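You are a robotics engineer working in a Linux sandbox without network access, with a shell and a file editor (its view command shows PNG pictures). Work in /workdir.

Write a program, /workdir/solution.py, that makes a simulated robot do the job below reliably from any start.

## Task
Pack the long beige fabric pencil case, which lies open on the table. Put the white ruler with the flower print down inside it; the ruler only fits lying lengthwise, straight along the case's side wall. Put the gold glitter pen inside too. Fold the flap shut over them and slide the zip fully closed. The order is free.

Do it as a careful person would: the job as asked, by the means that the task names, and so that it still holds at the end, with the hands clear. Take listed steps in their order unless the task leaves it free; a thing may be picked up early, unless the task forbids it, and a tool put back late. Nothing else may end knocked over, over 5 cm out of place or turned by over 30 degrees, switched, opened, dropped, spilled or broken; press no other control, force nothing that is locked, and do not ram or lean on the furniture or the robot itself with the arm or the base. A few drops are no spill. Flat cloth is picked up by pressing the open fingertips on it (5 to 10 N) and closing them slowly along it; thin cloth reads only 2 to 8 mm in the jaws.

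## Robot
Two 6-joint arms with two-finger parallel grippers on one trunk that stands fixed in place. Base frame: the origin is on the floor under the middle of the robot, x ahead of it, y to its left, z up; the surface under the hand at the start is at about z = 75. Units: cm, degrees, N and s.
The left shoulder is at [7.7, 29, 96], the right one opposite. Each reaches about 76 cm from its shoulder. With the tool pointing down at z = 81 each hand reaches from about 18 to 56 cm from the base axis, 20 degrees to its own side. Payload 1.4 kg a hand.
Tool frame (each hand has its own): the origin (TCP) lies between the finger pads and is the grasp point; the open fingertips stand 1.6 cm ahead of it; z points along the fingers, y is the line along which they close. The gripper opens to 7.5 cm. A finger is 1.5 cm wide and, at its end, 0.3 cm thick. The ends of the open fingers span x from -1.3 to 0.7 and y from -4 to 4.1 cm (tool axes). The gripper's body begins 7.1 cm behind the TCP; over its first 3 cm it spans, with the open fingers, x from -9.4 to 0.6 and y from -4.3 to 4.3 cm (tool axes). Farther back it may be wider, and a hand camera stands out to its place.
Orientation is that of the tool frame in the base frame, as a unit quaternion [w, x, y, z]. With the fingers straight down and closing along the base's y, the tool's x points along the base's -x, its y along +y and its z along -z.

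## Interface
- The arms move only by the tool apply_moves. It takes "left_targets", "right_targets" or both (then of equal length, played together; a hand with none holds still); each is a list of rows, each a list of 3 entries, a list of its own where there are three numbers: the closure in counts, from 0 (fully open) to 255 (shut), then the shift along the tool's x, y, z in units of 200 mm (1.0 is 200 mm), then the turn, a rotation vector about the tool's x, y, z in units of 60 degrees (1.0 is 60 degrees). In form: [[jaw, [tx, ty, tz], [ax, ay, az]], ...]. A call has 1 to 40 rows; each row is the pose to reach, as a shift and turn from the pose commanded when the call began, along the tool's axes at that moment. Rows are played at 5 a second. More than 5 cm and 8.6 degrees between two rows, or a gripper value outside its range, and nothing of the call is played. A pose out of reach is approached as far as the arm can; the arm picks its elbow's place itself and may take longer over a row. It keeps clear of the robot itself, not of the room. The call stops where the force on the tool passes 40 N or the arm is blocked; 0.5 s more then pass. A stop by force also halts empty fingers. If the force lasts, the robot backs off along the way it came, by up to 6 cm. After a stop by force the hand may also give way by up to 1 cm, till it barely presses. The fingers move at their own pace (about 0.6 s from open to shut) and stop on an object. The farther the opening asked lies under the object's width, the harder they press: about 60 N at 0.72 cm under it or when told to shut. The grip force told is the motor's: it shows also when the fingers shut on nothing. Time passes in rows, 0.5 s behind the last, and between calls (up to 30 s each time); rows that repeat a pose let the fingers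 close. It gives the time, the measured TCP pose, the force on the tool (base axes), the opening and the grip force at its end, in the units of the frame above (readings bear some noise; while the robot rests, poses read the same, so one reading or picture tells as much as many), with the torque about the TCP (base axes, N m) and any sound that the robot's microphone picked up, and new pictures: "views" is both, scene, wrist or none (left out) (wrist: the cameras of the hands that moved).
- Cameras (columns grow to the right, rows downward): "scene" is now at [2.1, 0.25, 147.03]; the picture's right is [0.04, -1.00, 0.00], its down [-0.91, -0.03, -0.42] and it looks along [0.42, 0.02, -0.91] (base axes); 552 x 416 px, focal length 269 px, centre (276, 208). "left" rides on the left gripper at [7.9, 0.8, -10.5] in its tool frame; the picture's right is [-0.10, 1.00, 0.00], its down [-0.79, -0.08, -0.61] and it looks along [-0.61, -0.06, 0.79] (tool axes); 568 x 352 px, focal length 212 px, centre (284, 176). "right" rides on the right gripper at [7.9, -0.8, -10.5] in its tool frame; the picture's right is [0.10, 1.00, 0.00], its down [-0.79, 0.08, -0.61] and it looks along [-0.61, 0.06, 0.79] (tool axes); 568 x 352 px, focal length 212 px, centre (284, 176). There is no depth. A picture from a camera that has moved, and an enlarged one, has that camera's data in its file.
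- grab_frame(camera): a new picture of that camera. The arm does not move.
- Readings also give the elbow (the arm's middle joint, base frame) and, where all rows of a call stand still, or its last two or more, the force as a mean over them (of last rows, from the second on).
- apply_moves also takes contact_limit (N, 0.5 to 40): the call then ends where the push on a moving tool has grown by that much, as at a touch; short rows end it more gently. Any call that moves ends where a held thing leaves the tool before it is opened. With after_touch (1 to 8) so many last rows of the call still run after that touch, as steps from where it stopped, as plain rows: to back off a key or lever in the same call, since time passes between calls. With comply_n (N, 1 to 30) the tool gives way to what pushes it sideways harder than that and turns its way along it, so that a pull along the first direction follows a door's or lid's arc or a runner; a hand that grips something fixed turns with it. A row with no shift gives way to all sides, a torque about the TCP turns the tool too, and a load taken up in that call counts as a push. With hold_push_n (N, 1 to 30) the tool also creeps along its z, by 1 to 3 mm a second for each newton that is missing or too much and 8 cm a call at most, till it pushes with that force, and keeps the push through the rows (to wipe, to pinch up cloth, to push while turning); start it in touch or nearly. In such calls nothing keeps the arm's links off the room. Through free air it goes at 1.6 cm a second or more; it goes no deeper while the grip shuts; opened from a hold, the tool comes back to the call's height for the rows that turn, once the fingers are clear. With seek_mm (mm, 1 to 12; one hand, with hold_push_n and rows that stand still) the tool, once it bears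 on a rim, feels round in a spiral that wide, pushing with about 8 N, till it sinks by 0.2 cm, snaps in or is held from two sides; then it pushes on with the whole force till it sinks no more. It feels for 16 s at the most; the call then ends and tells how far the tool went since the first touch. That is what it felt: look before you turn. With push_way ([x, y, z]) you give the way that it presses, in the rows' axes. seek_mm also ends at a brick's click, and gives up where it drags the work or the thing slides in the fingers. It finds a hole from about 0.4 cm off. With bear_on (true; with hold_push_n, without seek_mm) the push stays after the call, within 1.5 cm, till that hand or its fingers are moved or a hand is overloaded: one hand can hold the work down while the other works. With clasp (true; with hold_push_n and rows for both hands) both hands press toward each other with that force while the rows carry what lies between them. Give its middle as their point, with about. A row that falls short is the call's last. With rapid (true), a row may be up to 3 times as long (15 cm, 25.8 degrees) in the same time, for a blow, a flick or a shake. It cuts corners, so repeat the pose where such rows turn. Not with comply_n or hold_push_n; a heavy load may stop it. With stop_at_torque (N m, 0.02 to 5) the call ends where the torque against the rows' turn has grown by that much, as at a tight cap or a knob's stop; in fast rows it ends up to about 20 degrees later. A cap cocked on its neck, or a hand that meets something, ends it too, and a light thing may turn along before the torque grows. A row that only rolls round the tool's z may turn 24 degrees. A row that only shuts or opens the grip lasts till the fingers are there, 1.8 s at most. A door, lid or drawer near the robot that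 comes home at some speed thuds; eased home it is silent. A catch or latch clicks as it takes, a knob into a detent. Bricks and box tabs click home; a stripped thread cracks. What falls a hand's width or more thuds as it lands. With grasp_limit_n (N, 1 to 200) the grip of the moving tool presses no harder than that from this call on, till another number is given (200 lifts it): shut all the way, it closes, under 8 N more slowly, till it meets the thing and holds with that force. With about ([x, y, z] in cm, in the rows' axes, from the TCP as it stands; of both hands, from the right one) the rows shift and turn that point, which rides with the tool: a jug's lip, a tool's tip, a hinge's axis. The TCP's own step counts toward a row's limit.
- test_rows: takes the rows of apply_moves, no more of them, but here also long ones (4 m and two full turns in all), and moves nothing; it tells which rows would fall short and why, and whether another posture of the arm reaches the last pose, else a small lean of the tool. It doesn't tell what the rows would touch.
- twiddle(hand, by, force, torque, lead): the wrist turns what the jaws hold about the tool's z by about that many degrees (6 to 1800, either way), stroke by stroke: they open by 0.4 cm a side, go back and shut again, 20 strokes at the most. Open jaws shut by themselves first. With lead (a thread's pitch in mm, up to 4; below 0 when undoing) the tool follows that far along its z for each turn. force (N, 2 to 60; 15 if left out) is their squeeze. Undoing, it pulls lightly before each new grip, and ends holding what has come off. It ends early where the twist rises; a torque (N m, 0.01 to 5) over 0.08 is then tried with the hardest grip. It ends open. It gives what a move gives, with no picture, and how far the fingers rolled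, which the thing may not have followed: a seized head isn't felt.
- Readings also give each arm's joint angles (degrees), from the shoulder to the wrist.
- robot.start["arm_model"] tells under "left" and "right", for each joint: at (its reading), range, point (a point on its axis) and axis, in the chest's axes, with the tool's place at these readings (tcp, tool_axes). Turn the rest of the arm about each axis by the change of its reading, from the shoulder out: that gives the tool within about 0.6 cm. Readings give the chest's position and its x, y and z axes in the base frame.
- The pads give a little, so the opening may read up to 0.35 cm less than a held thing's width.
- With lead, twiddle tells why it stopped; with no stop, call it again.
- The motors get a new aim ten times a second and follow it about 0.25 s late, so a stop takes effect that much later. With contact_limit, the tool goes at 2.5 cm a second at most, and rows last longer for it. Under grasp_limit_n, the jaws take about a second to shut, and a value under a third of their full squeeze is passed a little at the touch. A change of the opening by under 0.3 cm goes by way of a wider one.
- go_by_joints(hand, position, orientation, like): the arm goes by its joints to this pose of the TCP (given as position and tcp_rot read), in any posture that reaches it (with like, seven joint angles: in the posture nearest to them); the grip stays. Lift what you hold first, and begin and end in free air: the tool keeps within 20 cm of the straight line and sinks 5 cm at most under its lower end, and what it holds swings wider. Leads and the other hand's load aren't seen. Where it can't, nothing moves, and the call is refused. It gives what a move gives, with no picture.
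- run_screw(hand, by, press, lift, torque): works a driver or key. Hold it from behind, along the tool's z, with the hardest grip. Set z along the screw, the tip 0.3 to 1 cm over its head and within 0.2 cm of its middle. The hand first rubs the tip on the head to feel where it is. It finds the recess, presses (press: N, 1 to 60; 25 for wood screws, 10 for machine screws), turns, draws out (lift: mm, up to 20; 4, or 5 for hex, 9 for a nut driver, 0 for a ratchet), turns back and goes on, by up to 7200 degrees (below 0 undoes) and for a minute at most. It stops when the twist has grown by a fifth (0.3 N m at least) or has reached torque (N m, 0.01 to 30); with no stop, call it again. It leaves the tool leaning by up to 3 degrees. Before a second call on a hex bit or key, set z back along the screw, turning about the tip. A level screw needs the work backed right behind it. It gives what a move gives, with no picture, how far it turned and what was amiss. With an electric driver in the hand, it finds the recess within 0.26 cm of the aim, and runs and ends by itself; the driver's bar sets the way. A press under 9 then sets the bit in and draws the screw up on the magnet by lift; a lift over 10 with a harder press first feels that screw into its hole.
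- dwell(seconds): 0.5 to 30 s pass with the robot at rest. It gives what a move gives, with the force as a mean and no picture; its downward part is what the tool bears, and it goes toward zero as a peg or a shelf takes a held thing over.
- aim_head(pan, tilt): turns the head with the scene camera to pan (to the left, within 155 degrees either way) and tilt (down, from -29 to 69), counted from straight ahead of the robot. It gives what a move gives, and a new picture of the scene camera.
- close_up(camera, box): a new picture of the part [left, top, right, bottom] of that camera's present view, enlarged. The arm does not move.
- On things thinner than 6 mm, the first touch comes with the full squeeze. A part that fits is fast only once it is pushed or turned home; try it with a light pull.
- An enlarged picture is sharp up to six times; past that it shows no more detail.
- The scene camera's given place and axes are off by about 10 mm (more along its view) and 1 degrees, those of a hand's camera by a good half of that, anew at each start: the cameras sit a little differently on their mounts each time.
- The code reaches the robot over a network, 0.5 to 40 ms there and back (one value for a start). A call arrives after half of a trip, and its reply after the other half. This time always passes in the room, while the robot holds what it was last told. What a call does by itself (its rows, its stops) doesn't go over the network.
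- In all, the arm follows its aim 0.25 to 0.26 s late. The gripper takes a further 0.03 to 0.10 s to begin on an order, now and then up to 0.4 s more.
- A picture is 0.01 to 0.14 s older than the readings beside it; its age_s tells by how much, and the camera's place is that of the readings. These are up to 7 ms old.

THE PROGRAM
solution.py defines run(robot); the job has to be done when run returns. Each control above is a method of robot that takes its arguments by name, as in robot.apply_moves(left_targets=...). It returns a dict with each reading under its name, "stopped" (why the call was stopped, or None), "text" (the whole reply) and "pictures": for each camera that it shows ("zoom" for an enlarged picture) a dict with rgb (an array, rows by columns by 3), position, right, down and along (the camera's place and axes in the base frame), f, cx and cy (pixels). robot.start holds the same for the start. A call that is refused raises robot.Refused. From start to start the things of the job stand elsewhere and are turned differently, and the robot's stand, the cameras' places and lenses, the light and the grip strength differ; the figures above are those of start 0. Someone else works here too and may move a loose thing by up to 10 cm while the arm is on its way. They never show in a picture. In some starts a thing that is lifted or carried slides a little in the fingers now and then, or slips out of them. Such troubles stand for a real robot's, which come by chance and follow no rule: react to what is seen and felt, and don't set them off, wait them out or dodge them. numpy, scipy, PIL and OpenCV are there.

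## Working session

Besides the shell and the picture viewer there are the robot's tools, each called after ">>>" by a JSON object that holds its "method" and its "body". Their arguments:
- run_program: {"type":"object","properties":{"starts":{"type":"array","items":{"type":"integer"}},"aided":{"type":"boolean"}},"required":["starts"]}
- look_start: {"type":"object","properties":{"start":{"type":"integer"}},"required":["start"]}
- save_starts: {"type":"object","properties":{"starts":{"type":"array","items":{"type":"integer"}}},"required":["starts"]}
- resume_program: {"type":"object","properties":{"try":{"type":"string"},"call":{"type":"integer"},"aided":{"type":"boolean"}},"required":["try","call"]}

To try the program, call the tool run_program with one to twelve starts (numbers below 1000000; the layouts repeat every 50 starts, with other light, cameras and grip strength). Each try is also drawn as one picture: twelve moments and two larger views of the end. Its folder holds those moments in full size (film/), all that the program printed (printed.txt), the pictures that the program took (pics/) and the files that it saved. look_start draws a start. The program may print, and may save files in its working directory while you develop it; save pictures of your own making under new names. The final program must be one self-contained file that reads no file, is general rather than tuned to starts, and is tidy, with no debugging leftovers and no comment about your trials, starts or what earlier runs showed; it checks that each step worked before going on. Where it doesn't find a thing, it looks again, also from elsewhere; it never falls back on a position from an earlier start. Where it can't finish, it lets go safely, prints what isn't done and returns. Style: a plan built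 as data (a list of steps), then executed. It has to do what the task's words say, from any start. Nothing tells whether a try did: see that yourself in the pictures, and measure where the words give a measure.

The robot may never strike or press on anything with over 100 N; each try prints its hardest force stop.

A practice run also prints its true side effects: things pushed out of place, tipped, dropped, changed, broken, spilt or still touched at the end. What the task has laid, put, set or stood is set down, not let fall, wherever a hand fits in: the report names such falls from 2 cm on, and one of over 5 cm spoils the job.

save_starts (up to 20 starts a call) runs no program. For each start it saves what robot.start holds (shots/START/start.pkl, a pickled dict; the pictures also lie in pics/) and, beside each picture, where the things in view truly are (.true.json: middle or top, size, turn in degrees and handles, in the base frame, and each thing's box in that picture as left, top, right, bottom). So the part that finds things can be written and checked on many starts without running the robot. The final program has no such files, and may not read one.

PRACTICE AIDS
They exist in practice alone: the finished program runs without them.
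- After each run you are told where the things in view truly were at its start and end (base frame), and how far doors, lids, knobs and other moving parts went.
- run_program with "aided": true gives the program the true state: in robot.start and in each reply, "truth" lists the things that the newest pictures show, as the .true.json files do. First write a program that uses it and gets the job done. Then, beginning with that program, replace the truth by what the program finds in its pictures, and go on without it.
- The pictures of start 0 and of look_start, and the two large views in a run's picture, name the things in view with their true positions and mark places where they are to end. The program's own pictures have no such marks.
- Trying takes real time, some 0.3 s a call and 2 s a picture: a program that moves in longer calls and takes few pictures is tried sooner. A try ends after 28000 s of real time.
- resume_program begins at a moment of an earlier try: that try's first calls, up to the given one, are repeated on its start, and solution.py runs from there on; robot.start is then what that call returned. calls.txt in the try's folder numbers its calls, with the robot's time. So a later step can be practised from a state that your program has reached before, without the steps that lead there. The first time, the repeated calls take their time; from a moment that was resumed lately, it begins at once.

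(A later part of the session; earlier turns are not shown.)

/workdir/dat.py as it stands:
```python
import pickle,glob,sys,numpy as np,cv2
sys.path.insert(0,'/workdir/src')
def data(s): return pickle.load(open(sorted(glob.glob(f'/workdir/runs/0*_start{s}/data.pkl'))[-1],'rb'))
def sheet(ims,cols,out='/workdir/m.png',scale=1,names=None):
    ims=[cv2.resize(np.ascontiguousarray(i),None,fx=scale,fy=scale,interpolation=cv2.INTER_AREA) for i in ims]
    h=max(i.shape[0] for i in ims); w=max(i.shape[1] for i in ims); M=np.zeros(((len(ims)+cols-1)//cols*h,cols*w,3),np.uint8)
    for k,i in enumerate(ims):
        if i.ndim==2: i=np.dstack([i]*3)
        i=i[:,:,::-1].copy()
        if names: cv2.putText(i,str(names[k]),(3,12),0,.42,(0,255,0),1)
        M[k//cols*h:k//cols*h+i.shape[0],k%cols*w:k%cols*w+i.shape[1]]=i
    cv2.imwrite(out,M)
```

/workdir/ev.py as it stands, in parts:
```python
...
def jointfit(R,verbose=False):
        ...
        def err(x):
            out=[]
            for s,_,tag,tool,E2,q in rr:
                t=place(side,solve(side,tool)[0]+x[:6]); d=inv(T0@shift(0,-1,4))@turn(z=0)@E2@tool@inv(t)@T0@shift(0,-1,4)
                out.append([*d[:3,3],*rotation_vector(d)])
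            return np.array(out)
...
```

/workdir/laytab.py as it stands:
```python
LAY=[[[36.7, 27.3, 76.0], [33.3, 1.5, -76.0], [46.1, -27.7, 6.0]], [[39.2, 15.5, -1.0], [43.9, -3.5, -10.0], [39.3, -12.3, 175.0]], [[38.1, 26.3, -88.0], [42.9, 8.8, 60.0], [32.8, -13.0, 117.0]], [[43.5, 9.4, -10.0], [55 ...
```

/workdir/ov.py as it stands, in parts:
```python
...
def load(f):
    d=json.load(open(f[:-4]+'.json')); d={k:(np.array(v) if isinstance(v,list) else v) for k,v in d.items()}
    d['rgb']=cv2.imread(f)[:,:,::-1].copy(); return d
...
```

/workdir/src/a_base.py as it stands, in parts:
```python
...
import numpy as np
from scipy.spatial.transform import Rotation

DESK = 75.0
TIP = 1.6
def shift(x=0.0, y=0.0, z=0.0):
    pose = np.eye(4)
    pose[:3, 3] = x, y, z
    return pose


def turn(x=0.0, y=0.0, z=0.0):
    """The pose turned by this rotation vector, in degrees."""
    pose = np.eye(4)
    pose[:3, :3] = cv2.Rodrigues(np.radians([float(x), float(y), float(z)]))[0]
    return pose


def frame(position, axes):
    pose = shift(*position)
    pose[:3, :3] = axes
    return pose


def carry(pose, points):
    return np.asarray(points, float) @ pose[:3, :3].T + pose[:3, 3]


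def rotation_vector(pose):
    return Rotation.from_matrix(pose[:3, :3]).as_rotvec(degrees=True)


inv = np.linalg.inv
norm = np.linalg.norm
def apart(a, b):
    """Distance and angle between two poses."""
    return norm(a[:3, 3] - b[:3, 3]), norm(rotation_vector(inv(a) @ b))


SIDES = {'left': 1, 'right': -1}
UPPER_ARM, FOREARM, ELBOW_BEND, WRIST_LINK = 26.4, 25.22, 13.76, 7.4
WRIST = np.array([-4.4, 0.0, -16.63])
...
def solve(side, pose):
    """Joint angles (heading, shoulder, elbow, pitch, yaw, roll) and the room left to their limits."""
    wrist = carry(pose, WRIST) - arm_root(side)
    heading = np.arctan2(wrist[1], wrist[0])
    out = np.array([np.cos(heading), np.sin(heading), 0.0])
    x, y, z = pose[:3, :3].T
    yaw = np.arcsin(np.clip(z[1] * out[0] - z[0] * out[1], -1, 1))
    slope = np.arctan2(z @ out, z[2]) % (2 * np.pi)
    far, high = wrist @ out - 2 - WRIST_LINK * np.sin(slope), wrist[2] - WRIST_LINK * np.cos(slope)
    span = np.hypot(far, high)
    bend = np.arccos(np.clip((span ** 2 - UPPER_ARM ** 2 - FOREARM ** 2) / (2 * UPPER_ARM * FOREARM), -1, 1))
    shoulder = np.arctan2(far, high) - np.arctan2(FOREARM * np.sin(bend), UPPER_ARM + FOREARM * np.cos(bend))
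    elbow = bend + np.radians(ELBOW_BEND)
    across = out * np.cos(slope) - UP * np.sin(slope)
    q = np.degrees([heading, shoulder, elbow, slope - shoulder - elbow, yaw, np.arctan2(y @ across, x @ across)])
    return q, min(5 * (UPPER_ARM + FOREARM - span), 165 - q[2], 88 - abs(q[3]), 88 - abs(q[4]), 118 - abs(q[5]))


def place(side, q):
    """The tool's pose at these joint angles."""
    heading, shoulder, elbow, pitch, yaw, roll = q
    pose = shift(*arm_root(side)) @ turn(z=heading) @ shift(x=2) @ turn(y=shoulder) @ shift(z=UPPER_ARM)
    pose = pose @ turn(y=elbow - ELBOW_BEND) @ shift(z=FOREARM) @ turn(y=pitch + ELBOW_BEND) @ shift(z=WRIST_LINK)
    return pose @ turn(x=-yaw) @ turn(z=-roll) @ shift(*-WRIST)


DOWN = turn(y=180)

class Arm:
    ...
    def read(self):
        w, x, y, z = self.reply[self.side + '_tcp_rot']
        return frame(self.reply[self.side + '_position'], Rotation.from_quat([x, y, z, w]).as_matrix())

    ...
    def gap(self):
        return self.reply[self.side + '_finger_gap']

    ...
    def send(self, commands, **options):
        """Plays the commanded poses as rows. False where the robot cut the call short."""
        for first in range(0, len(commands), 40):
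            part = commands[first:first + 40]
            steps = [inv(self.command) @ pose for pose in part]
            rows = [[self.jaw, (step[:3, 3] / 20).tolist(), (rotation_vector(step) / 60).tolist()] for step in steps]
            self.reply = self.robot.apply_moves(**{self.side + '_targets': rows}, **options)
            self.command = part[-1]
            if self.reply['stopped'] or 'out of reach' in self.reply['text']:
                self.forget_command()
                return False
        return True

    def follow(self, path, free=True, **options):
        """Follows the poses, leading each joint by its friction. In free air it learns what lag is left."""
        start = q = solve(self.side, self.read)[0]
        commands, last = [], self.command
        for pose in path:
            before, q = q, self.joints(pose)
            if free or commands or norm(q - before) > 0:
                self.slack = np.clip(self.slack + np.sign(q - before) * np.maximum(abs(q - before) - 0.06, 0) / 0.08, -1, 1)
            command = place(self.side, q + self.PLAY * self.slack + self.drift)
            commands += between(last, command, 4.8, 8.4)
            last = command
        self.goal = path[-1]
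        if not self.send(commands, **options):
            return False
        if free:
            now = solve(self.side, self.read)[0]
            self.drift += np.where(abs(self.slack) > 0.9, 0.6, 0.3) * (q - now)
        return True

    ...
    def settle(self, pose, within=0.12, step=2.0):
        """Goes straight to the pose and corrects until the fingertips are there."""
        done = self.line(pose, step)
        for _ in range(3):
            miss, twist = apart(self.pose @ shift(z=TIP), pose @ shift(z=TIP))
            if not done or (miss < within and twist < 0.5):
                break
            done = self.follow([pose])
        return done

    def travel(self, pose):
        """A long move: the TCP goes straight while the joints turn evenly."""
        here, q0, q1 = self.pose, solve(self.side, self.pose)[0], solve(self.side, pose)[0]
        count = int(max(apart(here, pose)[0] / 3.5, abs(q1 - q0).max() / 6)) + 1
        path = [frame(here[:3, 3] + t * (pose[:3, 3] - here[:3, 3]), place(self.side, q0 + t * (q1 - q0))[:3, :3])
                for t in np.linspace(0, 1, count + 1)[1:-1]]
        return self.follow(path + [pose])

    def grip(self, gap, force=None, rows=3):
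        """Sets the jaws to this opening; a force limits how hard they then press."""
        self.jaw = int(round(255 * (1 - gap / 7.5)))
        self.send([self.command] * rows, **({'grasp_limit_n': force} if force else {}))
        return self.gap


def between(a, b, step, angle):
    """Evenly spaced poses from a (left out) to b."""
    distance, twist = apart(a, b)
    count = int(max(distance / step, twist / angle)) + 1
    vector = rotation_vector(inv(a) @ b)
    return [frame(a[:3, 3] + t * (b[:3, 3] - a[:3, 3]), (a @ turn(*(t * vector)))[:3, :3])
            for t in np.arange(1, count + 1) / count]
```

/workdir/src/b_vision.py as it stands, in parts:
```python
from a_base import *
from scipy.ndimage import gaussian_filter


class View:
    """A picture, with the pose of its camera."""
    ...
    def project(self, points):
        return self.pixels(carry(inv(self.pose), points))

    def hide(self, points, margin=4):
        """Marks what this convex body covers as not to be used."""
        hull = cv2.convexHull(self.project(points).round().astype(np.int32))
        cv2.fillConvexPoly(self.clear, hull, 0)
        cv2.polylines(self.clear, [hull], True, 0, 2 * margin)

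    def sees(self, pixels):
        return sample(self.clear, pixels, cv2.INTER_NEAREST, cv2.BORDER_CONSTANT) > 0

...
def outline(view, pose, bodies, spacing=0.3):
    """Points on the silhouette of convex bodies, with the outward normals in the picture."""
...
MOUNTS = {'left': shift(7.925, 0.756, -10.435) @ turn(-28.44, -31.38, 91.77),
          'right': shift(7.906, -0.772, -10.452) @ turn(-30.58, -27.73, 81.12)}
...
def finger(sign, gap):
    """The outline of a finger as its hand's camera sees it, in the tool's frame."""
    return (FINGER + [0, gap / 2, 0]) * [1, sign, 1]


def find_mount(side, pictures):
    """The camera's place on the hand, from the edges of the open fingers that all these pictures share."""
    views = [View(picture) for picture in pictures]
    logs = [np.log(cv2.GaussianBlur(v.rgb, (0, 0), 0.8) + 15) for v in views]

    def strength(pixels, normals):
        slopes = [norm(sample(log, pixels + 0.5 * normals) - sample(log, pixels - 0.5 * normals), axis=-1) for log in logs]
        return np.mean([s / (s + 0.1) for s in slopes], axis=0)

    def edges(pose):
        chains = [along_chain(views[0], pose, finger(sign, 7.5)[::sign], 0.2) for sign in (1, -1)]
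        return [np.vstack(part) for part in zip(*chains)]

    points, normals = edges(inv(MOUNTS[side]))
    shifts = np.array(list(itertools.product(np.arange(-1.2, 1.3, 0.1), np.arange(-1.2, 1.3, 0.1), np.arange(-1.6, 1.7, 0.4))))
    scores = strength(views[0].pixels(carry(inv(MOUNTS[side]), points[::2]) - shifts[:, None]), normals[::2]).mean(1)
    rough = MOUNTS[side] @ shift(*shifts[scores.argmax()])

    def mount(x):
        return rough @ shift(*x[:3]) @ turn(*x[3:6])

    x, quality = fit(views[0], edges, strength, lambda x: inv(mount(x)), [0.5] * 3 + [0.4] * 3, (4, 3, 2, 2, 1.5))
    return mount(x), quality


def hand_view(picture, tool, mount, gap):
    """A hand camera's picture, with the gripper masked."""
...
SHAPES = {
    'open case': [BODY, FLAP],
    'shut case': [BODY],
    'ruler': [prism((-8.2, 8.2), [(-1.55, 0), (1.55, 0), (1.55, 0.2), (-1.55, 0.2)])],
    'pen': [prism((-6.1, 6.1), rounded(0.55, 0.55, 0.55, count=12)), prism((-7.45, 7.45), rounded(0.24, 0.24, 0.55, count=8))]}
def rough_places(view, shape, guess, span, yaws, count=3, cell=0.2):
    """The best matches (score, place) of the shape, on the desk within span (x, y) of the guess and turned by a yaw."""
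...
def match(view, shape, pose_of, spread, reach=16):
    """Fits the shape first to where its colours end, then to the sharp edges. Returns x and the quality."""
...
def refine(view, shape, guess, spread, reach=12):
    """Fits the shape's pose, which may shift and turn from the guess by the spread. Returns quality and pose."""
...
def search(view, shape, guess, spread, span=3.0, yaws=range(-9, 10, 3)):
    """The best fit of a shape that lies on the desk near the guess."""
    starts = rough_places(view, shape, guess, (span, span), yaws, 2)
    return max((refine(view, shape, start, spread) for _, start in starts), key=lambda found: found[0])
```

```bash
cd /workdir; python - <<'E'
s=open('src/a_base.py').read()
s=s.replace('''    """Joint angles (heading, shoulder, elbow, pitch, yaw, roll) and the room left to their limits."""''','''    """The joint angles (heading, shoulder, elbow, pitch, yaw, roll) that bring the tool to this pose."""''')
s=s.replace('''    q = np.degrees([heading, shoulder, elbow, slope - shoulder - elbow, yaw, np.arctan2(y @ across, x @ across)])
    return q, min(5 * (UPPER_ARM + FOREARM - span), 165 - q[2], 88 - abs(q[3]), 88 - abs(q[4]), 118 - abs(q[5]))
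''','''    return np.degrees([heading, shoulder, elbow, slope - shoulder - elbow, yaw, np.arctan2(y @ across, x @ across)])
''')
i=s.index('DOWN = turn(y=180)')
s=s[:i]+'''def between(a, b, step, angle):
    """Evenly spaced poses from a (left out) to b."""
    distance, twist = apart(a, b)
    count = int(max(distance / step, twist / angle)) + 1
    vector = rotation_vector(inv(a) @ b)
    return [frame(a[:3, 3] + t * (b[:3, 3] - a[:3, 3]), (a @ turn(*(t * vector)))[:3, :3])
            for t in np.arange(1, count + 1) / count]


def hand(x, y, z, pitch=0):
    """The tool pointing down with its fingertips here and its camera toward -x; pitch lowers the camera."""
    return shift(x, y, z) @ turn(y=180 - pitch) @ shift(z=-TIP)
'''
open('src/a_base.py','w').write(s)
E
cat > src/c_arm.py <<'E'
from b_vision import *


class Trouble(Exception):
    """A step went wrong in a way that a new try may mend."""


def require(condition, trouble):
    if not condition:
        raise Trouble(trouble)


class Arm:
    """One arm. Its poses are true ones: those of the joint readings plus their measured offsets."""

    PLAY = np.array([0.22, 0.56, 0.40, 0.22, 0.27, 0.26])

    def __init__(self, robot, side):
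        self.robot, self.side, self.reply = robot, side, robot.start
        self.offsets, self.mount = np.zeros(6), MOUNTS[side]
        self.jaw = 0
        self.load, self.held = None, None
        self.forget_command()

    def forget_command(self):
        self.command, self.goal = self.read, self.pose
        self.slack, self.drift = np.zeros(6), np.zeros(6)

    @property
    def read(self):
        w, x, y, z = self.reply[self.side + '_tcp_rot']
        return frame(self.reply[self.side + '_position'], Rotation.from_quat([x, y, z, w]).as_matrix())

    @property
    def angles(self):
        return solve(self.side, self.read)

    @property
    def pose(self):
        return place(self.side, self.angles + self.offsets)

    @property
    def gap(self):
        return self.reply[self.side + '_finger_gap']

    def joints(self, pose):
        return solve(self.side, pose) - self.offsets

    def ease(self, poses):
        """How far (up to 20 degrees) the joints stay from their limits at these poses; far below 0 if too near."""
        q = np.array([self.joints(pose) for pose in poses])
        room = min(q[:, 2].min() - 31, 165 - q[:, 2].max(), ([88, 88, 118] - abs(q[:, 3:])).min())
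        return min(room, 20) if room >= 4 else room - 1000

    def send(self, commands, **options):
        """Plays the commanded poses as rows."""
        for first in range(0, len(commands), 40):
            part = commands[first:first + 40]
            steps = [inv(self.command) @ pose for pose in part]
            rows = [[self.jaw, (step[:3, 3] / 20).tolist(), (rotation_vector(step) / 60).tolist()] for step in steps]
            self.reply = self.robot.apply_moves(**{self.side + '_targets': rows}, **options)
            self.command = part[-1]
            if self.reply['stopped'] or 'out of reach' in self.reply['text']:
                print('   >>', self.reply['text'][:400].replace('\n', ' | '))  # DEV
                self.forget_command()
                raise Trouble(f'the {self.side} arm stopped short: {self.reply["stopped"] or "out of reach"}')

    def follow(self, path, free=True):
        """Follows the poses, leading each joint by its friction. In free air it learns what lag is left."""
        q, commands, last = self.angles, [], self.command
        for pose in path:
            before, q = q, self.joints(pose)
            self.slack = np.clip(self.slack + np.sign(q - before) * np.maximum(abs(q - before) - 0.06, 0) / 0.08, -1, 1)
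            command = place(self.side, q + self.PLAY * self.slack + self.drift)
            commands += between(last, command, 4.8, 8.4)
            last = command
        self.goal = path[-1]
        self.send(commands)
        if free:
            self.drift += np.clip(np.where(abs(self.slack) > 0.9, 0.6, 0.3) * (q - self.angles), -0.5, 0.5)

    def line(self, *poses, step=2.0, free=True):
        """Goes straight from pose to pose."""
        self.follow([p for a, b in zip((self.goal,) + poses, poses) for p in between(a, b, step, 3 * step)], free)

    def miss(self):
        """Where the fingertips are, from where they should be."""
        return carry(self.pose, [0, 0, TIP]) - carry(self.goal, [0, 0, TIP])

    def settle(self, pose, step=2.0):
        """Goes straight to the pose and corrects until the fingertips are there."""
        self.line(pose, step=step)
        for _ in range(3):
            if norm(self.miss()) > 0.12 or apart(self.pose, pose)[1] > 0.5:
                self.follow([pose])

    def travel(self, pose):
        """A long move: the TCP goes straight while the joints turn evenly."""
        here, q0, q1 = self.pose, solve(self.side, self.pose), solve(self.side, pose)
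        count = int(max(apart(here, pose)[0] / 3.5, abs(q1 - q0).max() / 6)) + 1
        path = [frame(here[:3, 3] + t * (pose[:3, 3] - here[:3, 3]), place(self.side, q0 + t * (q1 - q0))[:3, :3])
                for t in np.linspace(0, 1, count + 1)[1:-1]]
        self.follow(path + [pose])

    def park(self):
        """Goes out to its own side, clear of the desk, the other arm and the scene camera's view."""
        sign = SIDES[self.side]
        pose = shift(20, 50 * sign, 94) @ turn(z=45 * sign) @ hand(0, 0, 0)
        if apart(self.pose, pose)[0] > 5:
            self.travel(pose)

    def aim_jaws(self, gap):
        """Sets the opening that the next move will ask for."""
        self.jaw = int(round(255 * (1 - gap / 7.5)))

    def grip(self, gap, force=None):
        """Sets the jaws to this opening; a force limits how hard they then press."""
        self.aim_jaws(gap)
        self.send([self.command] * 3, **({'grasp_limit_n': force} if force else {}))
        return self.gap

    def picture(self):
        return self.robot.grab_frame(camera=self.side)['pictures'][self.side]

    def look(self):
        return hand_view(self.picture(), self.pose, self.mount, self.gap)
E
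cat > src/d_job.py <<'E'
from c_arm import *
from scipy.optimize import least_squares


def best(ways):
    """The way with the highest rating, which is its first entry."""
    return max(ways, key=lambda way: way[0])


def level(pose):
    """The pose without its tilt."""
    return shift(*pose[:3, 3]) @ turn(z=np.degrees(np.arctan2(pose[1, 0], pose[0, 0])))


class Job:
    """What is known of the robot and of the things on the desk."""

    def __init__(self, robot):
        self.robot = robot
        self.arms = [Arm(robot, side) for side in SIDES]
        self.places = {}
        self.shapes = {'case': SHAPES['open case'], 'ruler': SHAPES['ruler'], 'pen': SHAPES['pen']}

    def other(self, arm):
        return self.arms[1 - self.arms.index(arm)]


def enlarge(robot, view, points):
    """A close-up of the scene camera's view around these points."""
    pixels = view.project(points)
    height, width = view.tone.shape
    half = max(np.ptp(pixels, axis=0) / [width, height]) * 0.8 * np.array([width, height])
    half *= max(1, 55 / half[0])
    middle = np.clip((pixels.min(0) + pixels.max(0)) / 2, half, [width, height] - half)
    box = np.r_[middle - half, middle + half].astype(int).tolist()
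    return View(robot.close_up(camera='scene', box=box)['pictures']['zoom'])


def survey(job, names=('ruler', 'case', 'pen')):
    """Finds these things anywhere on the desk with the scene camera."""
    for arm in job.arms:
        arm.park()
    view = View(job.robot.aim_head(pan=0, tilt=62)['pictures']['scene'])
    for name in names:
        shape, found = job.shapes[name], []
        yaws = range(0, 360, 6) if name == 'case' else range(0, 180, 4)
        rough = [p for y in (-30, 0, 30) for p in rough_places(view, shape, shift(42, y, DESK), (20, 15), yaws, 3, 0.3)]
        for score, guess in sorted(rough, key=lambda p: -p[0])[:3]:
            close = enlarge(job.robot, view, carry(guess, np.vstack(shape)))
            quality, pose = refine(close, shape, guess, [1, 1, 0.01, 0.01, 0.01, 4])
            found.append((quality + score, pose))
            if quality > 0.9:
                break
        print('survey', name, [round(f[0], 2) for f in found])  # DEV
        job.places[name] = best(found)[1]
        view.hide(carry(job.places[name], np.vstack(shape)), 1)


def viewpoints(arm, case, count=5):
    """Poses that show the arm the whole case, with joint angles as unlike as can be."""
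    poses = [shift(*case[:3, 3]) @ turn(x, y) @ turn(z=z) @ hand(-3.5, 0, 14.5)
             for x in range(-45, 46, 15) for y in range(-45, 46, 15) for z in range(0, 360, 30) if np.hypot(x, y) < 55]
    poses = [pose for pose in poses if pose[2, 3] > DESK + 11.5 and (pose @ arm.mount)[2, 3] > DESK + 13 and arm.ease([pose]) > 10]
    require(poses, f'the {arm.side} hand can get no view of the case')
    angles = np.array([arm.joints(pose) for pose in poses]) * [1, 1, 1, 1, 1, 0.5]
    chosen = [int(np.argmin([pose[2, 2] for pose in poses]))]
    while len(chosen) < count:
        chosen.append(int(norm(angles[:, None] - angles[chosen], axis=2).min(1).argmax()))
    return [poses[k] for k in sorted(chosen, key=lambda k: angles[k, 5])]


def calibrate(job):
    """Measures the hand cameras' places and the joints' offsets from views of the case, and the case's place."""
    shots = []
    for arm in job.arms:
        arm.aim_jaws(7.5)
        for pose in viewpoints(arm, job.places['case']):
            arm.travel(pose)
            shots.append((arm, arm.angles, arm.picture()))
        arm.park()
        arm.mount, quality = find_mount(arm.side, [picture for owner, _, picture in shots if owner is arm])
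        print('mount', round(quality, 2))  # DEV
        require(quality > 0.6, f'the {arm.side} camera does not show its fingers')

    def sightings(case, spread, span):
        for arm, angles, picture in shots:
            tool = place(arm.side, angles + arm.offsets)
            quality, pose = search(hand_view(picture, tool, arm.mount, 7.5), job.shapes['case'], case, spread, span)
            yield quality, job.arms.index(arm), angles, inv(tool) @ pose

    def misses(x):
        case = guess @ shift(*x[12:14]) @ turn(z=x[14])
        for quality, k, angles, seen in found:
            miss = shift(z=-2) @ inv(case) @ place(job.arms[k].side, angles + x[6 * k:6 * k + 6]) @ seen @ shift(z=2)
            yield np.r_[miss[:3, 3] / 0.2, rotation_vector(miss) / [1.2, 0.7, 0.4]] * np.clip(5 * quality - 3.5, 0.05, 1)

    ends = [job.places['case'] @ turn(z=z) for z in (0, 180)]
    found, guess = max(((list(sightings(case, [2, 2, 1, 3, 3, 4], 5)), case) for case in ends),
                       key=lambda pair: sum(sighting[0] for sighting in pair[0]))
    prior = np.r_[np.tile([0.8, 1.8, 2.0, 2.3, 1.2, 2.0], 2), 1.5, 1.5, 2.0]
    for again in (True, False):
        x = least_squares(lambda x: np.r_[np.ravel(list(misses(x))), x / prior], np.zeros(15), loss='soft_l1').x
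        job.places['case'] = guess @ shift(*x[12:14]) @ turn(z=x[14])
        for arm, offsets in zip(job.arms, x[:12].reshape(2, 6)):
            arm.offsets, arm.goal = offsets, place(arm.side, arm.angles + offsets)
        print('calibration', x.round(1), 'q', np.round([f[0] for f in found], 2), 'res', np.sqrt(np.mean(np.square(list(misses(x))), 1)).round(1))  # DEV
        if again:
            found = list(sightings(job.places['case'], [0.5, 0.5, 0.5, 2, 2, 1.5], 0.6))
    require(np.median([sighting[0] for sighting in found]) > 0.8 and np.median(np.abs(list(misses(x)))) < 1.5,
            'the views of the case do not agree')


def sight(job, arm, name, span=3.0):
    """Takes the thing's place from the hand's camera. Returns how far that is from the place known before."""
    view = arm.look()
    if arm.load:
        view.hide(carry(arm.pose @ arm.held, np.vstack(job.shapes[arm.load])), 8)
    quality, pose = search(view, job.shapes[name], job.places[name], [1, 1, 0.25, 0.7, 0.7, 3], span)
    dev_sight(job, arm, name, view, quality, pose)  # DEV
    require(quality > 0.7, f'the {name} is not where it was')
    moved, job.places[name] = apart(job.places[name], pose)[0], level(pose)
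    return moved


GRASP = {'ruler': (0.0, 5.0, 3.0, 18), 'pen': (-4.5, 3.5, 1.0, 25)}


def pick_ways(arm, name, lying):
    """The ways (rating, the thing's end toward the camera, the hand's pitch) to pick up a thing that lies so."""
    for flip, pitch in itertools.product((0, 180), (-10, 0, 10, 20, 30)):
        poses = [lying @ turn(z=flip) @ hand(GRASP[name][0] - back, 0, z, pitch) for back, z in ((0, -1), (2, 4), (3, 10))]
        yield arm.ease(poses) - abs(pitch) / 2, flip, pitch


def pick(job, arm, name, flip, pitch):
    """Grips the thing across its width with the fingertips on the desk, and lifts it."""
    along, opening, width, force = GRASP[name]
    job.places[name] = job.places[name] @ turn(z=flip)

    def above(z, back=0):
        return job.places[name] @ hand(along - back, 0, z, pitch)

    arm.aim_jaws(7.5)
    arm.travel(above(10, 3))
    sight(job, arm, name, 5)
    arm.settle(above(3.5, 2))
    require(sight(job, arm, name) < 1.5, f'the {name} has moved')
    arm.aim_jaws(opening)
    arm.settle(above(1.5))
    arm.line(above(-0.8), step=0.6, free=False)
    print('touch', arm.miss().round(2))  # DEV
    arm.load, arm.held = name, inv(hand(along, 0, 0, pitch))
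    arm.grip(0, force)
    note(job, 'gripped', arm)  # DEV
    require(abs(arm.gap - width) < 0.4, f'the fingers missed the {name}')
    arm.line(above(1.5), step=0.6, free=False)
    arm.line(above(10))
    note(job, 'lifted', arm)  # DEV
    require(abs(arm.gap - width) < 0.4, f'the {name} slipped out')


def measure_load(job, arm, viewer, spread):
    """Measures, with the viewer's camera, how the thing lies in the arm's hand."""
    view = viewer.look()
    if viewer is not arm:
        view.hide(carry(arm.pose, np.vstack([finger(sign, arm.gap) for sign in (1, -1)])))
    quality, pose = refine(view, job.shapes[arm.load], arm.pose @ arm.held, spread, 20)
    dev_load(job, arm, view, quality, pose)  # DEV
    require(quality > 0.6, f'the {arm.load} is not seen in the hand')
    arm.held = inv(arm.pose) @ pose


def on_edge(giver):
    """From the ruler's frame to one whose z runs across its face toward the hand that takes it from the giver."""
    return shift(z=0.1) @ turn(x=90 * SIDES[giver.side])


def face_grip(pitch):
    return hand(-4, 0, 0.35, pitch)


def hand_over(job, giver, taker, pitch):
    """Passes the ruler from a grip on its edges to a grip on its faces."""
    grasp = on_edge(giver) @ face_grip(pitch)

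    def rated(pose):
        gives, takes = pose @ inv(giver.held), pose @ grasp
        return min(giver.ease([gives, gives @ shift(x=1, z=-9)]), taker.ease([takes, takes @ shift(z=-8)])), pose

    ease, meeting = best(rated(shift(x, y, DESK + z) @ turn(z=yaw) @ turn(y=-tilt) @ turn(x=-roll * SIDES[giver.side]))
                         for x in (42, 36, 48) for y in (0, -6, 6) for z in (14, 18) for yaw in (0, -20, 20)
                         for tilt in (0, -15, 15) for roll in (45, 33, 57))
    print('meeting', ease, meeting[:3, 3], rotation_vector(meeting).round())  # DEV
    require(ease > 0, 'the hands can not meet')
    giver.travel(meeting @ inv(giver.held))
    measure_load(job, giver, giver, [1, 0.03, 0.2, 0.3, 4, 0.3])
    giver.settle(meeting @ inv(giver.held))
    ruler = giver.pose @ giver.held
    taker.aim_jaws(2.5)
    taker.travel(ruler @ grasp @ shift(z=-8))
    taker.settle(ruler @ grasp @ shift(z=-2.5))
    taker.settle(ruler @ grasp, 1.0)
    note(job, 'met', giver)  # DEV
    taker.grip(0.9)
    try:
        taker.grip(0, 25)
    except Trouble:
        pass
    taker.load, taker.held = 'ruler', inv(grasp)
    giver.load = None
    giver.grip(6)
    note(job, 'taken', taker)  # DEV
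    giver.aim_jaws(7.5)
    giver.line(giver.goal @ shift(z=-4), giver.goal @ shift(x=1, z=-9))
    measure_load(job, taker, giver, [1, 0.6, 0.3, 1, 1, 4])
    giver.park()


def slot(case, roll, flip):
    """The middle of the case's opening, leaning by the roll."""
    return case @ shift(0, -0.97, 3.5) @ turn(x=-roll) @ turn(z=flip)


def ruler_path(case, roll, flip):
    """Poses of the ruler on edge: one end dips in and slides home, the other follows, and it goes down."""
    floor = -3.05 / np.cos(np.radians(roll))
    corners = ((-7.2, 5.0, 10), (-7.2, 1.5, 10), (-7.2, -0.9, 10), (-8.45, -0.9, 10), (-8.5, -0.9, 0), (-8.3, floor, 0))
    return [slot(case, roll, flip) @ shift(x, 0, z) @ turn(y=-tilt) @ shift(8.2, 0, 1.55) for x, z, tilt in corners]


def ruler_ways(arm, case):
    """The ways (rating, roll, flip, the hand's pitch) to put the ruler into the case."""
    for (roll, cost), flip, pitch in itertools.product(((-18, 0), (-10, 3), (-28, 5), (10, 8)), (0, 180), (15, 5, 25, 35)):
        poses = [pose @ face_grip(pitch) for pose in ruler_path(case, roll, flip)]
        yield arm.ease(poses) - cost - abs(pitch - 15) / 3, roll, flip, pitch


def insert_ruler(job, arm, roll, flip):
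    def path():
        return [pose @ inv(arm.held @ on_edge(job.other(arm))) for pose in ruler_path(job.places['case'], roll, flip)]

    arm.travel(shift(z=3) @ path()[0])
    arm.settle(path()[0])
    sight(job, arm, 'case')
    _, over, dipped, home, levelled, down = path()
    arm.settle(over)
    note(job, 'over', arm)  # DEV
    for pose in (dipped, home, levelled, down):
        arm.line(pose, step=0.6, free=False)
        note(job, 'in', arm)  # DEV
        require(arm.miss()[2] < 0.6, 'the ruler does not go in')
    let_go(job, arm, 0.8, roll)


def let_go(job, arm, gap, roll):
    """Opens the fingers in the case's opening and draws them out."""
    name, arm.load = arm.load, None
    arm.grip(gap)
    out = slot(job.places['case'], roll, 0)[:3, 2]
    arm.line(shift(*3 * out) @ arm.goal, step=0.6, free=False)
    arm.aim_jaws(7.5)
    arm.line(shift(*9 * out) @ arm.goal)
    note(job, 'let go', arm, name)  # DEV
    arm.look()  # DEV


def pack_ruler(job):
    def rated(giver):
        picking = best(pick_ways(giver, 'ruler', job.places['ruler']))
        putting = best(ruler_ways(job.other(giver), job.places['case']))
        return picking[0] + putting[0], giver, picking[1:], putting[1:]

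    rating, giver, picking, (roll, flip, pitch) = best(rated(arm) for arm in job.arms)
    print('ruler plan', round(rating), giver.side, picking, roll, flip, pitch)  # DEV
    require(rating > -500, 'the ruler is out of reach')
    taker = job.other(giver)
    pick(job, giver, 'ruler', *picking)
    hand_over(job, giver, taker, pitch)
    insert_ruler(job, taker, roll, flip)
    taker.park()


def pen_path(case, roll, flip):
    """Poses of the pen, gripped near its high end, on the way down until the low end is just over the floor."""
    return [slot(case, roll, flip) @ shift(-4.5, 0, z) @ turn(y=11) @ shift(4.5, 0, -0.55) for z in (7.5, 3.8, -0.1)]


def pack_pen(job):
    def ways(arm):
        for rating, end, pitch in pick_ways(arm, 'pen', job.places['pen']):
            for (roll, cost), flip in itertools.product(((-20, 0), (-10, 3), (-28, 3), (0, 7), (10, 12)), (0, 180)):
                poses = [pose @ hand(GRASP['pen'][0], 0, 0, pitch) for pose in pen_path(job.places['case'], roll, flip)]
                yield rating + arm.ease(poses) - cost, arm, (end, pitch), roll, flip

    rating, arm, picking, roll, flip = best(way for arm in job.arms for way in ways(arm))
    print('pen plan', round(rating), arm.side, picking, roll, flip)  # DEV
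    require(rating > -500, 'the pen is out of reach')
    pick(job, arm, 'pen', *picking)

    def path():
        return [pose @ inv(arm.held) for pose in pen_path(job.places['case'], roll, flip)]

    arm.travel(shift(z=3) @ path()[0])
    arm.settle(path()[0])
    sight(job, arm, 'case')
    _, over, down = path()
    arm.settle(over)
    note(job, 'over', arm)  # DEV
    arm.line(down, step=0.6, free=False)
    note(job, 'in', arm)  # DEV
    require(arm.miss()[2] < 0.8, 'the pen does not go in')
    let_go(job, arm, 1.6, roll)
    arm.park()


def case_way(job, spots):
    """The arm, and the tool's pose for a spot on the case, that best reach all these spots."""
    def rated(arm, flip, pitch):
        def at(x, y, z):
            return job.places['case'] @ shift(x, y, z) @ turn(z=flip) @ hand(0, 0, 0, pitch)

        back = -3.5 * np.cos(np.radians(flip))
        return arm.ease([at(*spot) for spot in spots + [(back, -1, 12)]]) - abs(pitch) / 2, arm, at, back

    rating, arm, at, back = best(rated(*way) for way in itertools.product(job.arms, (0, 180), (0, 10, 20, 30)))
    print('case way', round(rating), arm.side)  # DEV
    require(rating > -500, 'the case is out of reach')
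    job.other(arm).park()
    arm.aim_jaws(7.5)
    arm.travel(at(back, -1, 12))
    sight(job, arm, 'case', 5)
    return arm, at, back


def fold_flap(job):
    """Sweeps the flap up by closing the fingers round the case, then presses it down."""
    arm, at, back = case_way(job, [(0, -1, 1.2), (0, -1, 7)])
    arm.settle(at(0, -0.9, 6))
    arm.line(at(0, -0.9, 1.5), step=1.0)
    note(job, 'straddle', arm)  # DEV
    for gap, y in ((6.8, -0.7), (6.1, -0.45), (5.4, -0.2)):
        arm.aim_jaws(gap)
        arm.line(at(0, y, 1.5), free=False)
    arm.line(at(0, 0, 1.5), free=False)
    arm.grip(0, 10)
    note(job, 'squeezed', arm)  # DEV
    arm.grip(6.5)
    arm.line(at(0, 0, 6), step=1.0)
    arm.grip(0)
    arm.settle(at(0, -1.1, 5.5))
    arm.line(at(0, -1.1, 3.3), step=0.5, free=False)
    note(job, 'pressed', arm)  # DEV
    arm.line(at(0, -1.1, 6), step=1.0, free=False)
    arm.aim_jaws(7.5)
    arm.line(at(back, -1, 12))
    job.shapes['case'] = SHAPES['shut case']
    sight(job, arm, 'case')


def close_zip(job):
    """Pinches the slider and pulls it to the end of the zip."""
    arm, at, back = case_way(job, [(x, 0, z) for x in (-7.5, 0, 9) for z in (3, 6)])
    arm.aim_jaws(1.6)
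    arm.line(at(-7.4, 0, 8))
    arm.settle(at(-7.4, 0, 5.3))
    arm.line(at(-7.4, 0, 3.4), step=0.5, free=False)
    top = 3.4 + arm.miss()[2]
    print('top', round(top, 2))  # DEV
    arm.line(at(-7.4, 0, top + 0.15), free=False)
    arm.grip(0, 30)
    note(job, 'pinched', arm)  # DEV
    require(0.25 < arm.gap < 0.8, 'the fingers missed the slider')
    arm.line(at(-7.4, 0, top - 0.8), step=0.5, free=False)
    for x in (-4, 0, 4, 8, 9.3):
        arm.line(at(x, 0, top - 0.8), step=0.5, free=False)
        note(job, f'pull {x}', arm)  # DEV
    arm.line(at(8.7, 0, top), step=0.5, free=False)
    arm.grip(1.6)
    arm.line(at(8.7, 0, 7), step=1.0, free=False)
    arm.aim_jaws(7.5)
    arm.line(at(back, -1, 12))
    note(job, 'zipped', arm)  # DEV
    sight(job, arm, 'case')
    arm.park()


PLAN = [survey, calibrate, pack_ruler, pack_pen, fold_flap, close_zip]


def run(robot):
    job = Job(robot)
    for step in PLAN:
        try:
            step(job)
        except Trouble as trouble:
            print('TROUBLE', step.__name__, trouble)
            note(job, 'trouble', job.arms[0])  # DEV
            break
    dev_end(job)  # DEV
E
cat > src/z_dev.py <<'E'
import pickle
np.set_printoptions(precision=2,suppress=True,linewidth=170)
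NAMES={'ruler':'floral ruler','pen':'glitter pen','case':'pencil case'}
KNOWN={}; LOG=[]
def truth(job):
    r=job.robot.test_rows(left_targets=[[0,[0,0,0],[0,0,0]]]); now={}
    for t in r.get('truth') or []:
        if 'top' not in t: now[t['name']]=t
    KNOWN.update(now); return now
def true_case():
    c=KNOWN['pencil case']; return shift(*c['centre'])@turn(z=c['yaw'])@shift(z=-2)
def centre(job,name): return np.array([0,0,{'ruler':.1,'pen':.55,'case':2}[name]])
def note(job,tag,arm,name=None):
    T=truth(job); name=name or arm.load; s=f"  [{arm.reply['t']:.0f}s] {tag} {arm.side[0]} gap {arm.gap:.2f} miss {arm.miss()}"
    if 'pencil case' in KNOWN:
        C=true_case()
        if name and NAMES[name] in T:
            t=T[NAMES[name]]; s+=f" | {name} in case {carry(inv(C),t['centre'])} z{np.array(t['foot_top_z'])-75} yaw {(t['yaw']-KNOWN['pencil case']['yaw']+90*(name=='ruler')+90)%180-90:.0f} tilt {t['tilt']}"
            if arm.load: s+=f" err(tool) {carry(inv(arm.pose),t['centre'])-carry(arm.held,centre(job,name))}"
        if 'pencil case' in T:
            c=T['pencil case']; d=inv(job.places['case'])@C; s+=f" | case {d[:3,3]} {rotation_vector(d)[2]:.0f} t{c['tilt']}"
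        s+=''.join(f" {n[12:]} {T[n]['now']}" for n in ('pencil case flap','pencil case zip') if n in T)
    print(s)
def dev_draw(view,shape,pose,tag):
    rel=inv(view.pose)@pose; P,n=outline(view,rel,shape,.4); u=view.pixels(carry(rel,P)); im=view.rgb.astype(np.uint8)[:,:,::-1].copy()
    for p,k,o in zip(u,n,view.sees(u)):
        if o: cv2.line(im,tuple((p*16).astype(int)),tuple(((p+k*2.5)*16).astype(int)),(0,255,0),1,cv2.LINE_AA,4)
    cv2.imwrite(f'v{len(LOG):02d}_{tag}.jpg',im)
def dev_sight(job,arm,name,view,quality,pose):
    T=truth(job); t=T.get(NAMES[name]); d=inv(job.places[name])@pose
    print(f"  sight {name} {arm.side[0]} q {quality:.2f} change {d[:3,3]} {rotation_vector(d)}",'err '+str(carry(inv(pose),t['centre'])-centre(job,name)) if t else '')
    dev_draw(view,job.shapes[name],pose,name)
    LOG.append(dict(kind='sight',name=name,side=arm.side,rgb=view.rgb.astype(np.uint8),cam=view.pose,f=view.f,tool=arm.pose,gap=arm.gap,load=arm.load,held=arm.held,guess=job.places[name],pose=pose,truth=T))
def dev_load(job,arm,view,quality,pose):
    T=truth(job); t=T.get(NAMES[arm.load]); d=inv(arm.pose@arm.held)@pose
    print(f"  load {arm.side[0]} q {quality:.2f} change {d[:3,3]} {rotation_vector(d)}",'err '+str(carry(inv(pose),t['centre'])-centre(job,arm.load)) if t else '')
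    dev_draw(view,job.shapes[arm.load],pose,'load')
    LOG.append(dict(kind='load',name=arm.load,side=arm.side,rgb=view.rgb.astype(np.uint8),cam=view.pose,f=view.f,tool=arm.pose,gap=arm.gap,held=arm.held,pose=pose,truth=T))
def dev_end(job):
    pickle.dump(LOG,open('log.pkl','wb'))
    job.robot.aim_head(pan=150,tilt=-20)
E
cat > build.py <<'E'
import sys,re,glob
final='final' in sys.argv
parts=sorted(glob.glob('/workdir/src/[a-y]_*.py'))+([] if final else ['/workdir/src/z_dev.py'])
out=[]
for p in parts:
    s=open(p).read()
    if not p.endswith('a_base.py'): s='\n'.join(l for l in s.split('\n') if not re.match(r'from ([a-y]_\w+ import \*|scipy)',l))
    if final: s='\n'.join(l for l in s.split('\n') if not l.endswith('# DEV'))
    out.append(s.strip('\n'))
open('/workdir/solution.py','w').write('\n\n\n'.join(out)+'\n')
E
python - <<'E'
s=open('/workdir/src/a_base.py').read()
s=s.replace("from scipy.spatial.transform import Rotation","from scipy.ndimage import gaussian_filter\nfrom scipy.optimize import least_squares\nfrom scipy.spatial.transform import Rotation")
open('/workdir/src/a_base.py','w').write(s)
E
sed -i 's/solve(side,tool)\[0\]/solve(side,tool)/' ev.py
python build.py; python -c "
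import solution as S, numpy as np, pickle, time
from laytab import LAY
class R: start=pickle.load(open('shots/0/start.pkl','rb'))
j=S.Job(R); t=time.time()
for k,row in enumerate(LAY):
    O={n:S.shift(x,y,75)@S.turn(z=a) for n,(x,y,a) in zip(('ruler','case','pen'),row)}
    o=[]
    for g in j.arms:
        p=S.best(S.pick_ways(g,'ruler',O['ruler'])); u=S.best(S.ruler_ways(j.other(g),O['case'])); o.append((round(p[0]+u[0]),g.side[0],p[1:],u[1:]))
    if max(o)[0]<25: print(k,max(o),[len(S.viewpoints(a,O['case'])) for a in j.arms])
print(time.time()-t)
"
```

```text
20 (-997, 'r', (180, 0), (-18, 180, 15)) [5, 5]
4.647196054458618
```

>>> {"method": "run_program", "body": {"starts": [100], "aided": true}}

```text
start 100: the program ran to its end; ended at 21 s after 9 calls; force stops 0; side effects: none; picture: runs/018_start100/film.png
truly, at the start (base frame, cm): floral ruler middle [36.7, 27.3, 75.1], turned -14.0 degrees; pencil case top [33.3, 1.5, 75.3], turned -76.0 degrees; glitter pen middle [46.1, -27.7, 75.6], turned 6.0 degrees; pencil case flap middle [30.2, 0.7, 78.9], turned to 110.0 degrees (shut 0.0, open 110.0); pencil case zip middle [31.5, 8.9, 79.5], slid to 16.0 (shut 0.0, open 16.0); key ring middle [35.6, -9.4, 76.9], turned to -0.2 degrees (shut -5.0, open 110.0); pencil case middle [33.3, 1.5, 77.0], turned -76.0 degrees; zebra bookmark middle [58.3, -17.2, 76.5], turned -90.0 degrees; bird bookmark middle [60.2, -11.6, 76.5], turned -90.0 degrees; wrapped craft mat middle [58.1, -28.9, 75.1], turned -91.0 degrees; wrapped notebook middle [62.4, -15.1, 75.8], turned -90.0 degrees; pencil middle [64.2, -23.4, 75.4], turned -180.0 degrees; bear sticky note pack middle [57.6, -38.0, 75.2], turned -90.0 degrees; glue tape roller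 middle [64.8, -28.3, 75.7], turned -90.0 degrees; heart corner bookmark middle [68.1, -18.6, 76.6], turned -90.0 degrees; tape dispenser middle [66.0, 11.5, 78.6], turned -4.0 degrees
truly, at the end (base frame, cm): floral ruler middle [36.7, 27.3, 75.1], turned -14.0 degrees; pencil case top [33.3, 1.5, 75.3], turned -76.0 degrees; glitter pen middle [46.1, -27.7, 75.6], turned 6.0 degrees; pencil case flap middle [30.2, 0.7, 78.9], turned to 110.0 degrees (shut 0.0, open 110.0); pencil case zip middle [31.5, 8.9, 79.5], slid to 16.0 (shut 0.0, open 16.0); pencil case middle [33.3, 1.5, 77.0], turned -76.0 degrees; key ring middle [35.6, -9.4, 76.9], turned to -0.2 degrees (shut -5.0, open 110.0); pen button middle [38.8, -28.5, 75.5], slid to -0.0 (shut 0.0, open 0.4); clear sticky note pack middle [56.7, -58.0, 75.2], turned -90.0 degrees; bear sticky note pack middle [57.6, -38.0, 75.2], turned -90.0 degrees; cat index tab pack middle [59.6, -45.7, 75.2], turned -89.0 degrees
truly, parts that move: pencil case flap turns from 0 (shut) to 110 (open) degrees: 110 at the start, 110 to 110 on the way, 110 at the end; pencil case zip slides from 0 (shut) to 160 (open) mm: 160 at the start, 160 to 160 on the way, 160 at the end; key ring turns from -5 (shut) to 110 (open) degrees: -0.2 at the start, -0.2 to -0.2 on the way, -0.2 at the end; stapler arm turns from 0 (shut) to 9 (open) degrees: -0 at the start, -0 to -0 on the way, -0 at the end; pen button slides from 0 (shut) to 4 (open) mm: -0 at the start, -0 to -0 on the way, -0 at the end
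survey ruler [1.84]
survey case [1.81]
survey pen [1.56]
   >> t: 18.2 | left_position: [22.35, 12.6, 89.18] | left_tcp_rot: [0.085, 0.899, 0.272, 0.333] | left_ft_force: [0.4, 0.0, 1.0] | left_ft_torque: [-0.03, 0.07, 0.0] | left_finger_gap: 7.51 | left_finger_force: 0.0 | left_joint angles: [82.0, -4.5, 0.0, 146.1, 33.7, 129.9, -66.1] | left_elbow: [6.11, 30.23, 122.55] | left hand out of reach, approached as far as the arm can: row 40 (row 40: the arm would meet the robot's
TROUBLE calibrate the left arm stopped short: out of reach
  [18s] trouble l gap 7.51 miss [0. 0. 0.] | case [ 0.28  1.6  -0.  ] 1 t0 flap 110.0 zip 16.0
```

```bash
cd /workdir; cat runs/018_start100/calls.txt | cut -c1-200; grep -o "left hand out.*" runs/018_start100/printed.txt; grep -rhi "would meet" runs/*/printed.txt | cut -c1-400 | head; ls runs/018_start100 runs/018_start100/pics
```

```text
1 3.4 s apply_moves
2 6.7 s apply_moves
3 7.9 s aim_head
4 8.2 s close_up
5 9.0 s close_up
6 9.6 s close_up
7 18.2 s apply_moves
8 18.2 s test_rows
9 21.0 s aim_head
left hand out of reach, approached as far as the arm can: row 40 (row 40: the arm would meet the robot's
left hand out of reach, approached as far as the arm can: row 19 (row 19: the arm would meet the robot's body; short by 0.5 cm and 3.0 degrees)
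right hand out of reach, approached as far as the arm can: row 19 (row 19: the arm would meet the robot's body; short by 0.6 cm and 4.0 degrees)
right hand out of reach, approached as far as the arm can: row 10 (row 10: the arm would meet the other arm; short by 1.6 cm and 5.0 degrees)
left hand out of reach, approached as far as the arm can: row 1 (row 1: the arm would meet the other arm; short by 0.1 cm and 5.0 degrees)
left hand out of reach, approached as far as the arm can: row 10 (row 10: the arm would meet the other arm; short by 1.3 cm and 5.0 degrees)
   >> left hand out of reach, approached as far as the arm can: row 8 (row 8: the arm would meet the other arm; short by 0.3 cm and 0.0 degrees)
   >> t: 18.2 | left_position: [22.35, 12.6, 89.18] | left_tcp_rot: [0.085, 0.899, 0.272, 0.333] | left_ft_force: [0.4, 0.0, 1.0] | left_ft_torque: [-0.03, 0.07, 0.0] | left_finger_gap: 7.51 | left_finger_force: 0.0 | left_joint angles: [82.0, -4.5, 0.0, 146.1, 33.7, 129.9, -66.1] | left_elbow: [6.11, 30.23, 122.55] | left hand out of reach, approached as far as the arm can: row 40 (row 40: the ar
runs/018_start100:
calls.txt
film
film.png
log.pkl
pics
printed.txt
solution.py

runs/018_start100/pics:
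000_left.json
000_left.png
000_right.json
000_right.png
000_scene.json
000_scene.png
004_scene.json
004_scene.png
005_zoom.json
005_zoom.png
006_zoom.json
006_zoom.png
007_zoom.json
007_zoom.png
011_scene.json
011_scene.png
```

```bash
cd /workdir; python - <<'E'
s=open('src/c_arm.py').read()
s=s.replace('''        """How far (up to 20 degrees) the joints stay from their limits at these poses; far below 0 if too near."""
        q = np.array([self.joints(pose) for pose in poses])
        room = min(q[:, 2].min() - 31, 165 - q[:, 2].max(), ([88, 88, 118] - abs(q[:, 3:])).min())
''','''        """The room (up to 20) that these poses leave to the joints' limits and the trunk; far below 0 if too little."""
        q = np.array([self.joints(pose) for pose in poses])
        trunk = min(norm(carry(pose, [WRIST, self.mount[:3, 3]])[:, :2], axis=1).min() for pose in poses)
        room = min(q[:, 2].min() - 31, 165 - q[:, 2].max(), ([88, 88, 118] - abs(q[:, 3:])).min(), 4 * (trunk - 15))
''')
s=s.replace("self.reply['text'][:400].replace('\\n', ' | '))","self.reply['stopped'], [l[:230] for l in self.reply['text'].split('\\n') if 'reach' in l])")
open('src/c_arm.py','w').write(s)
E
python build.py
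```

```text
(no output)
```

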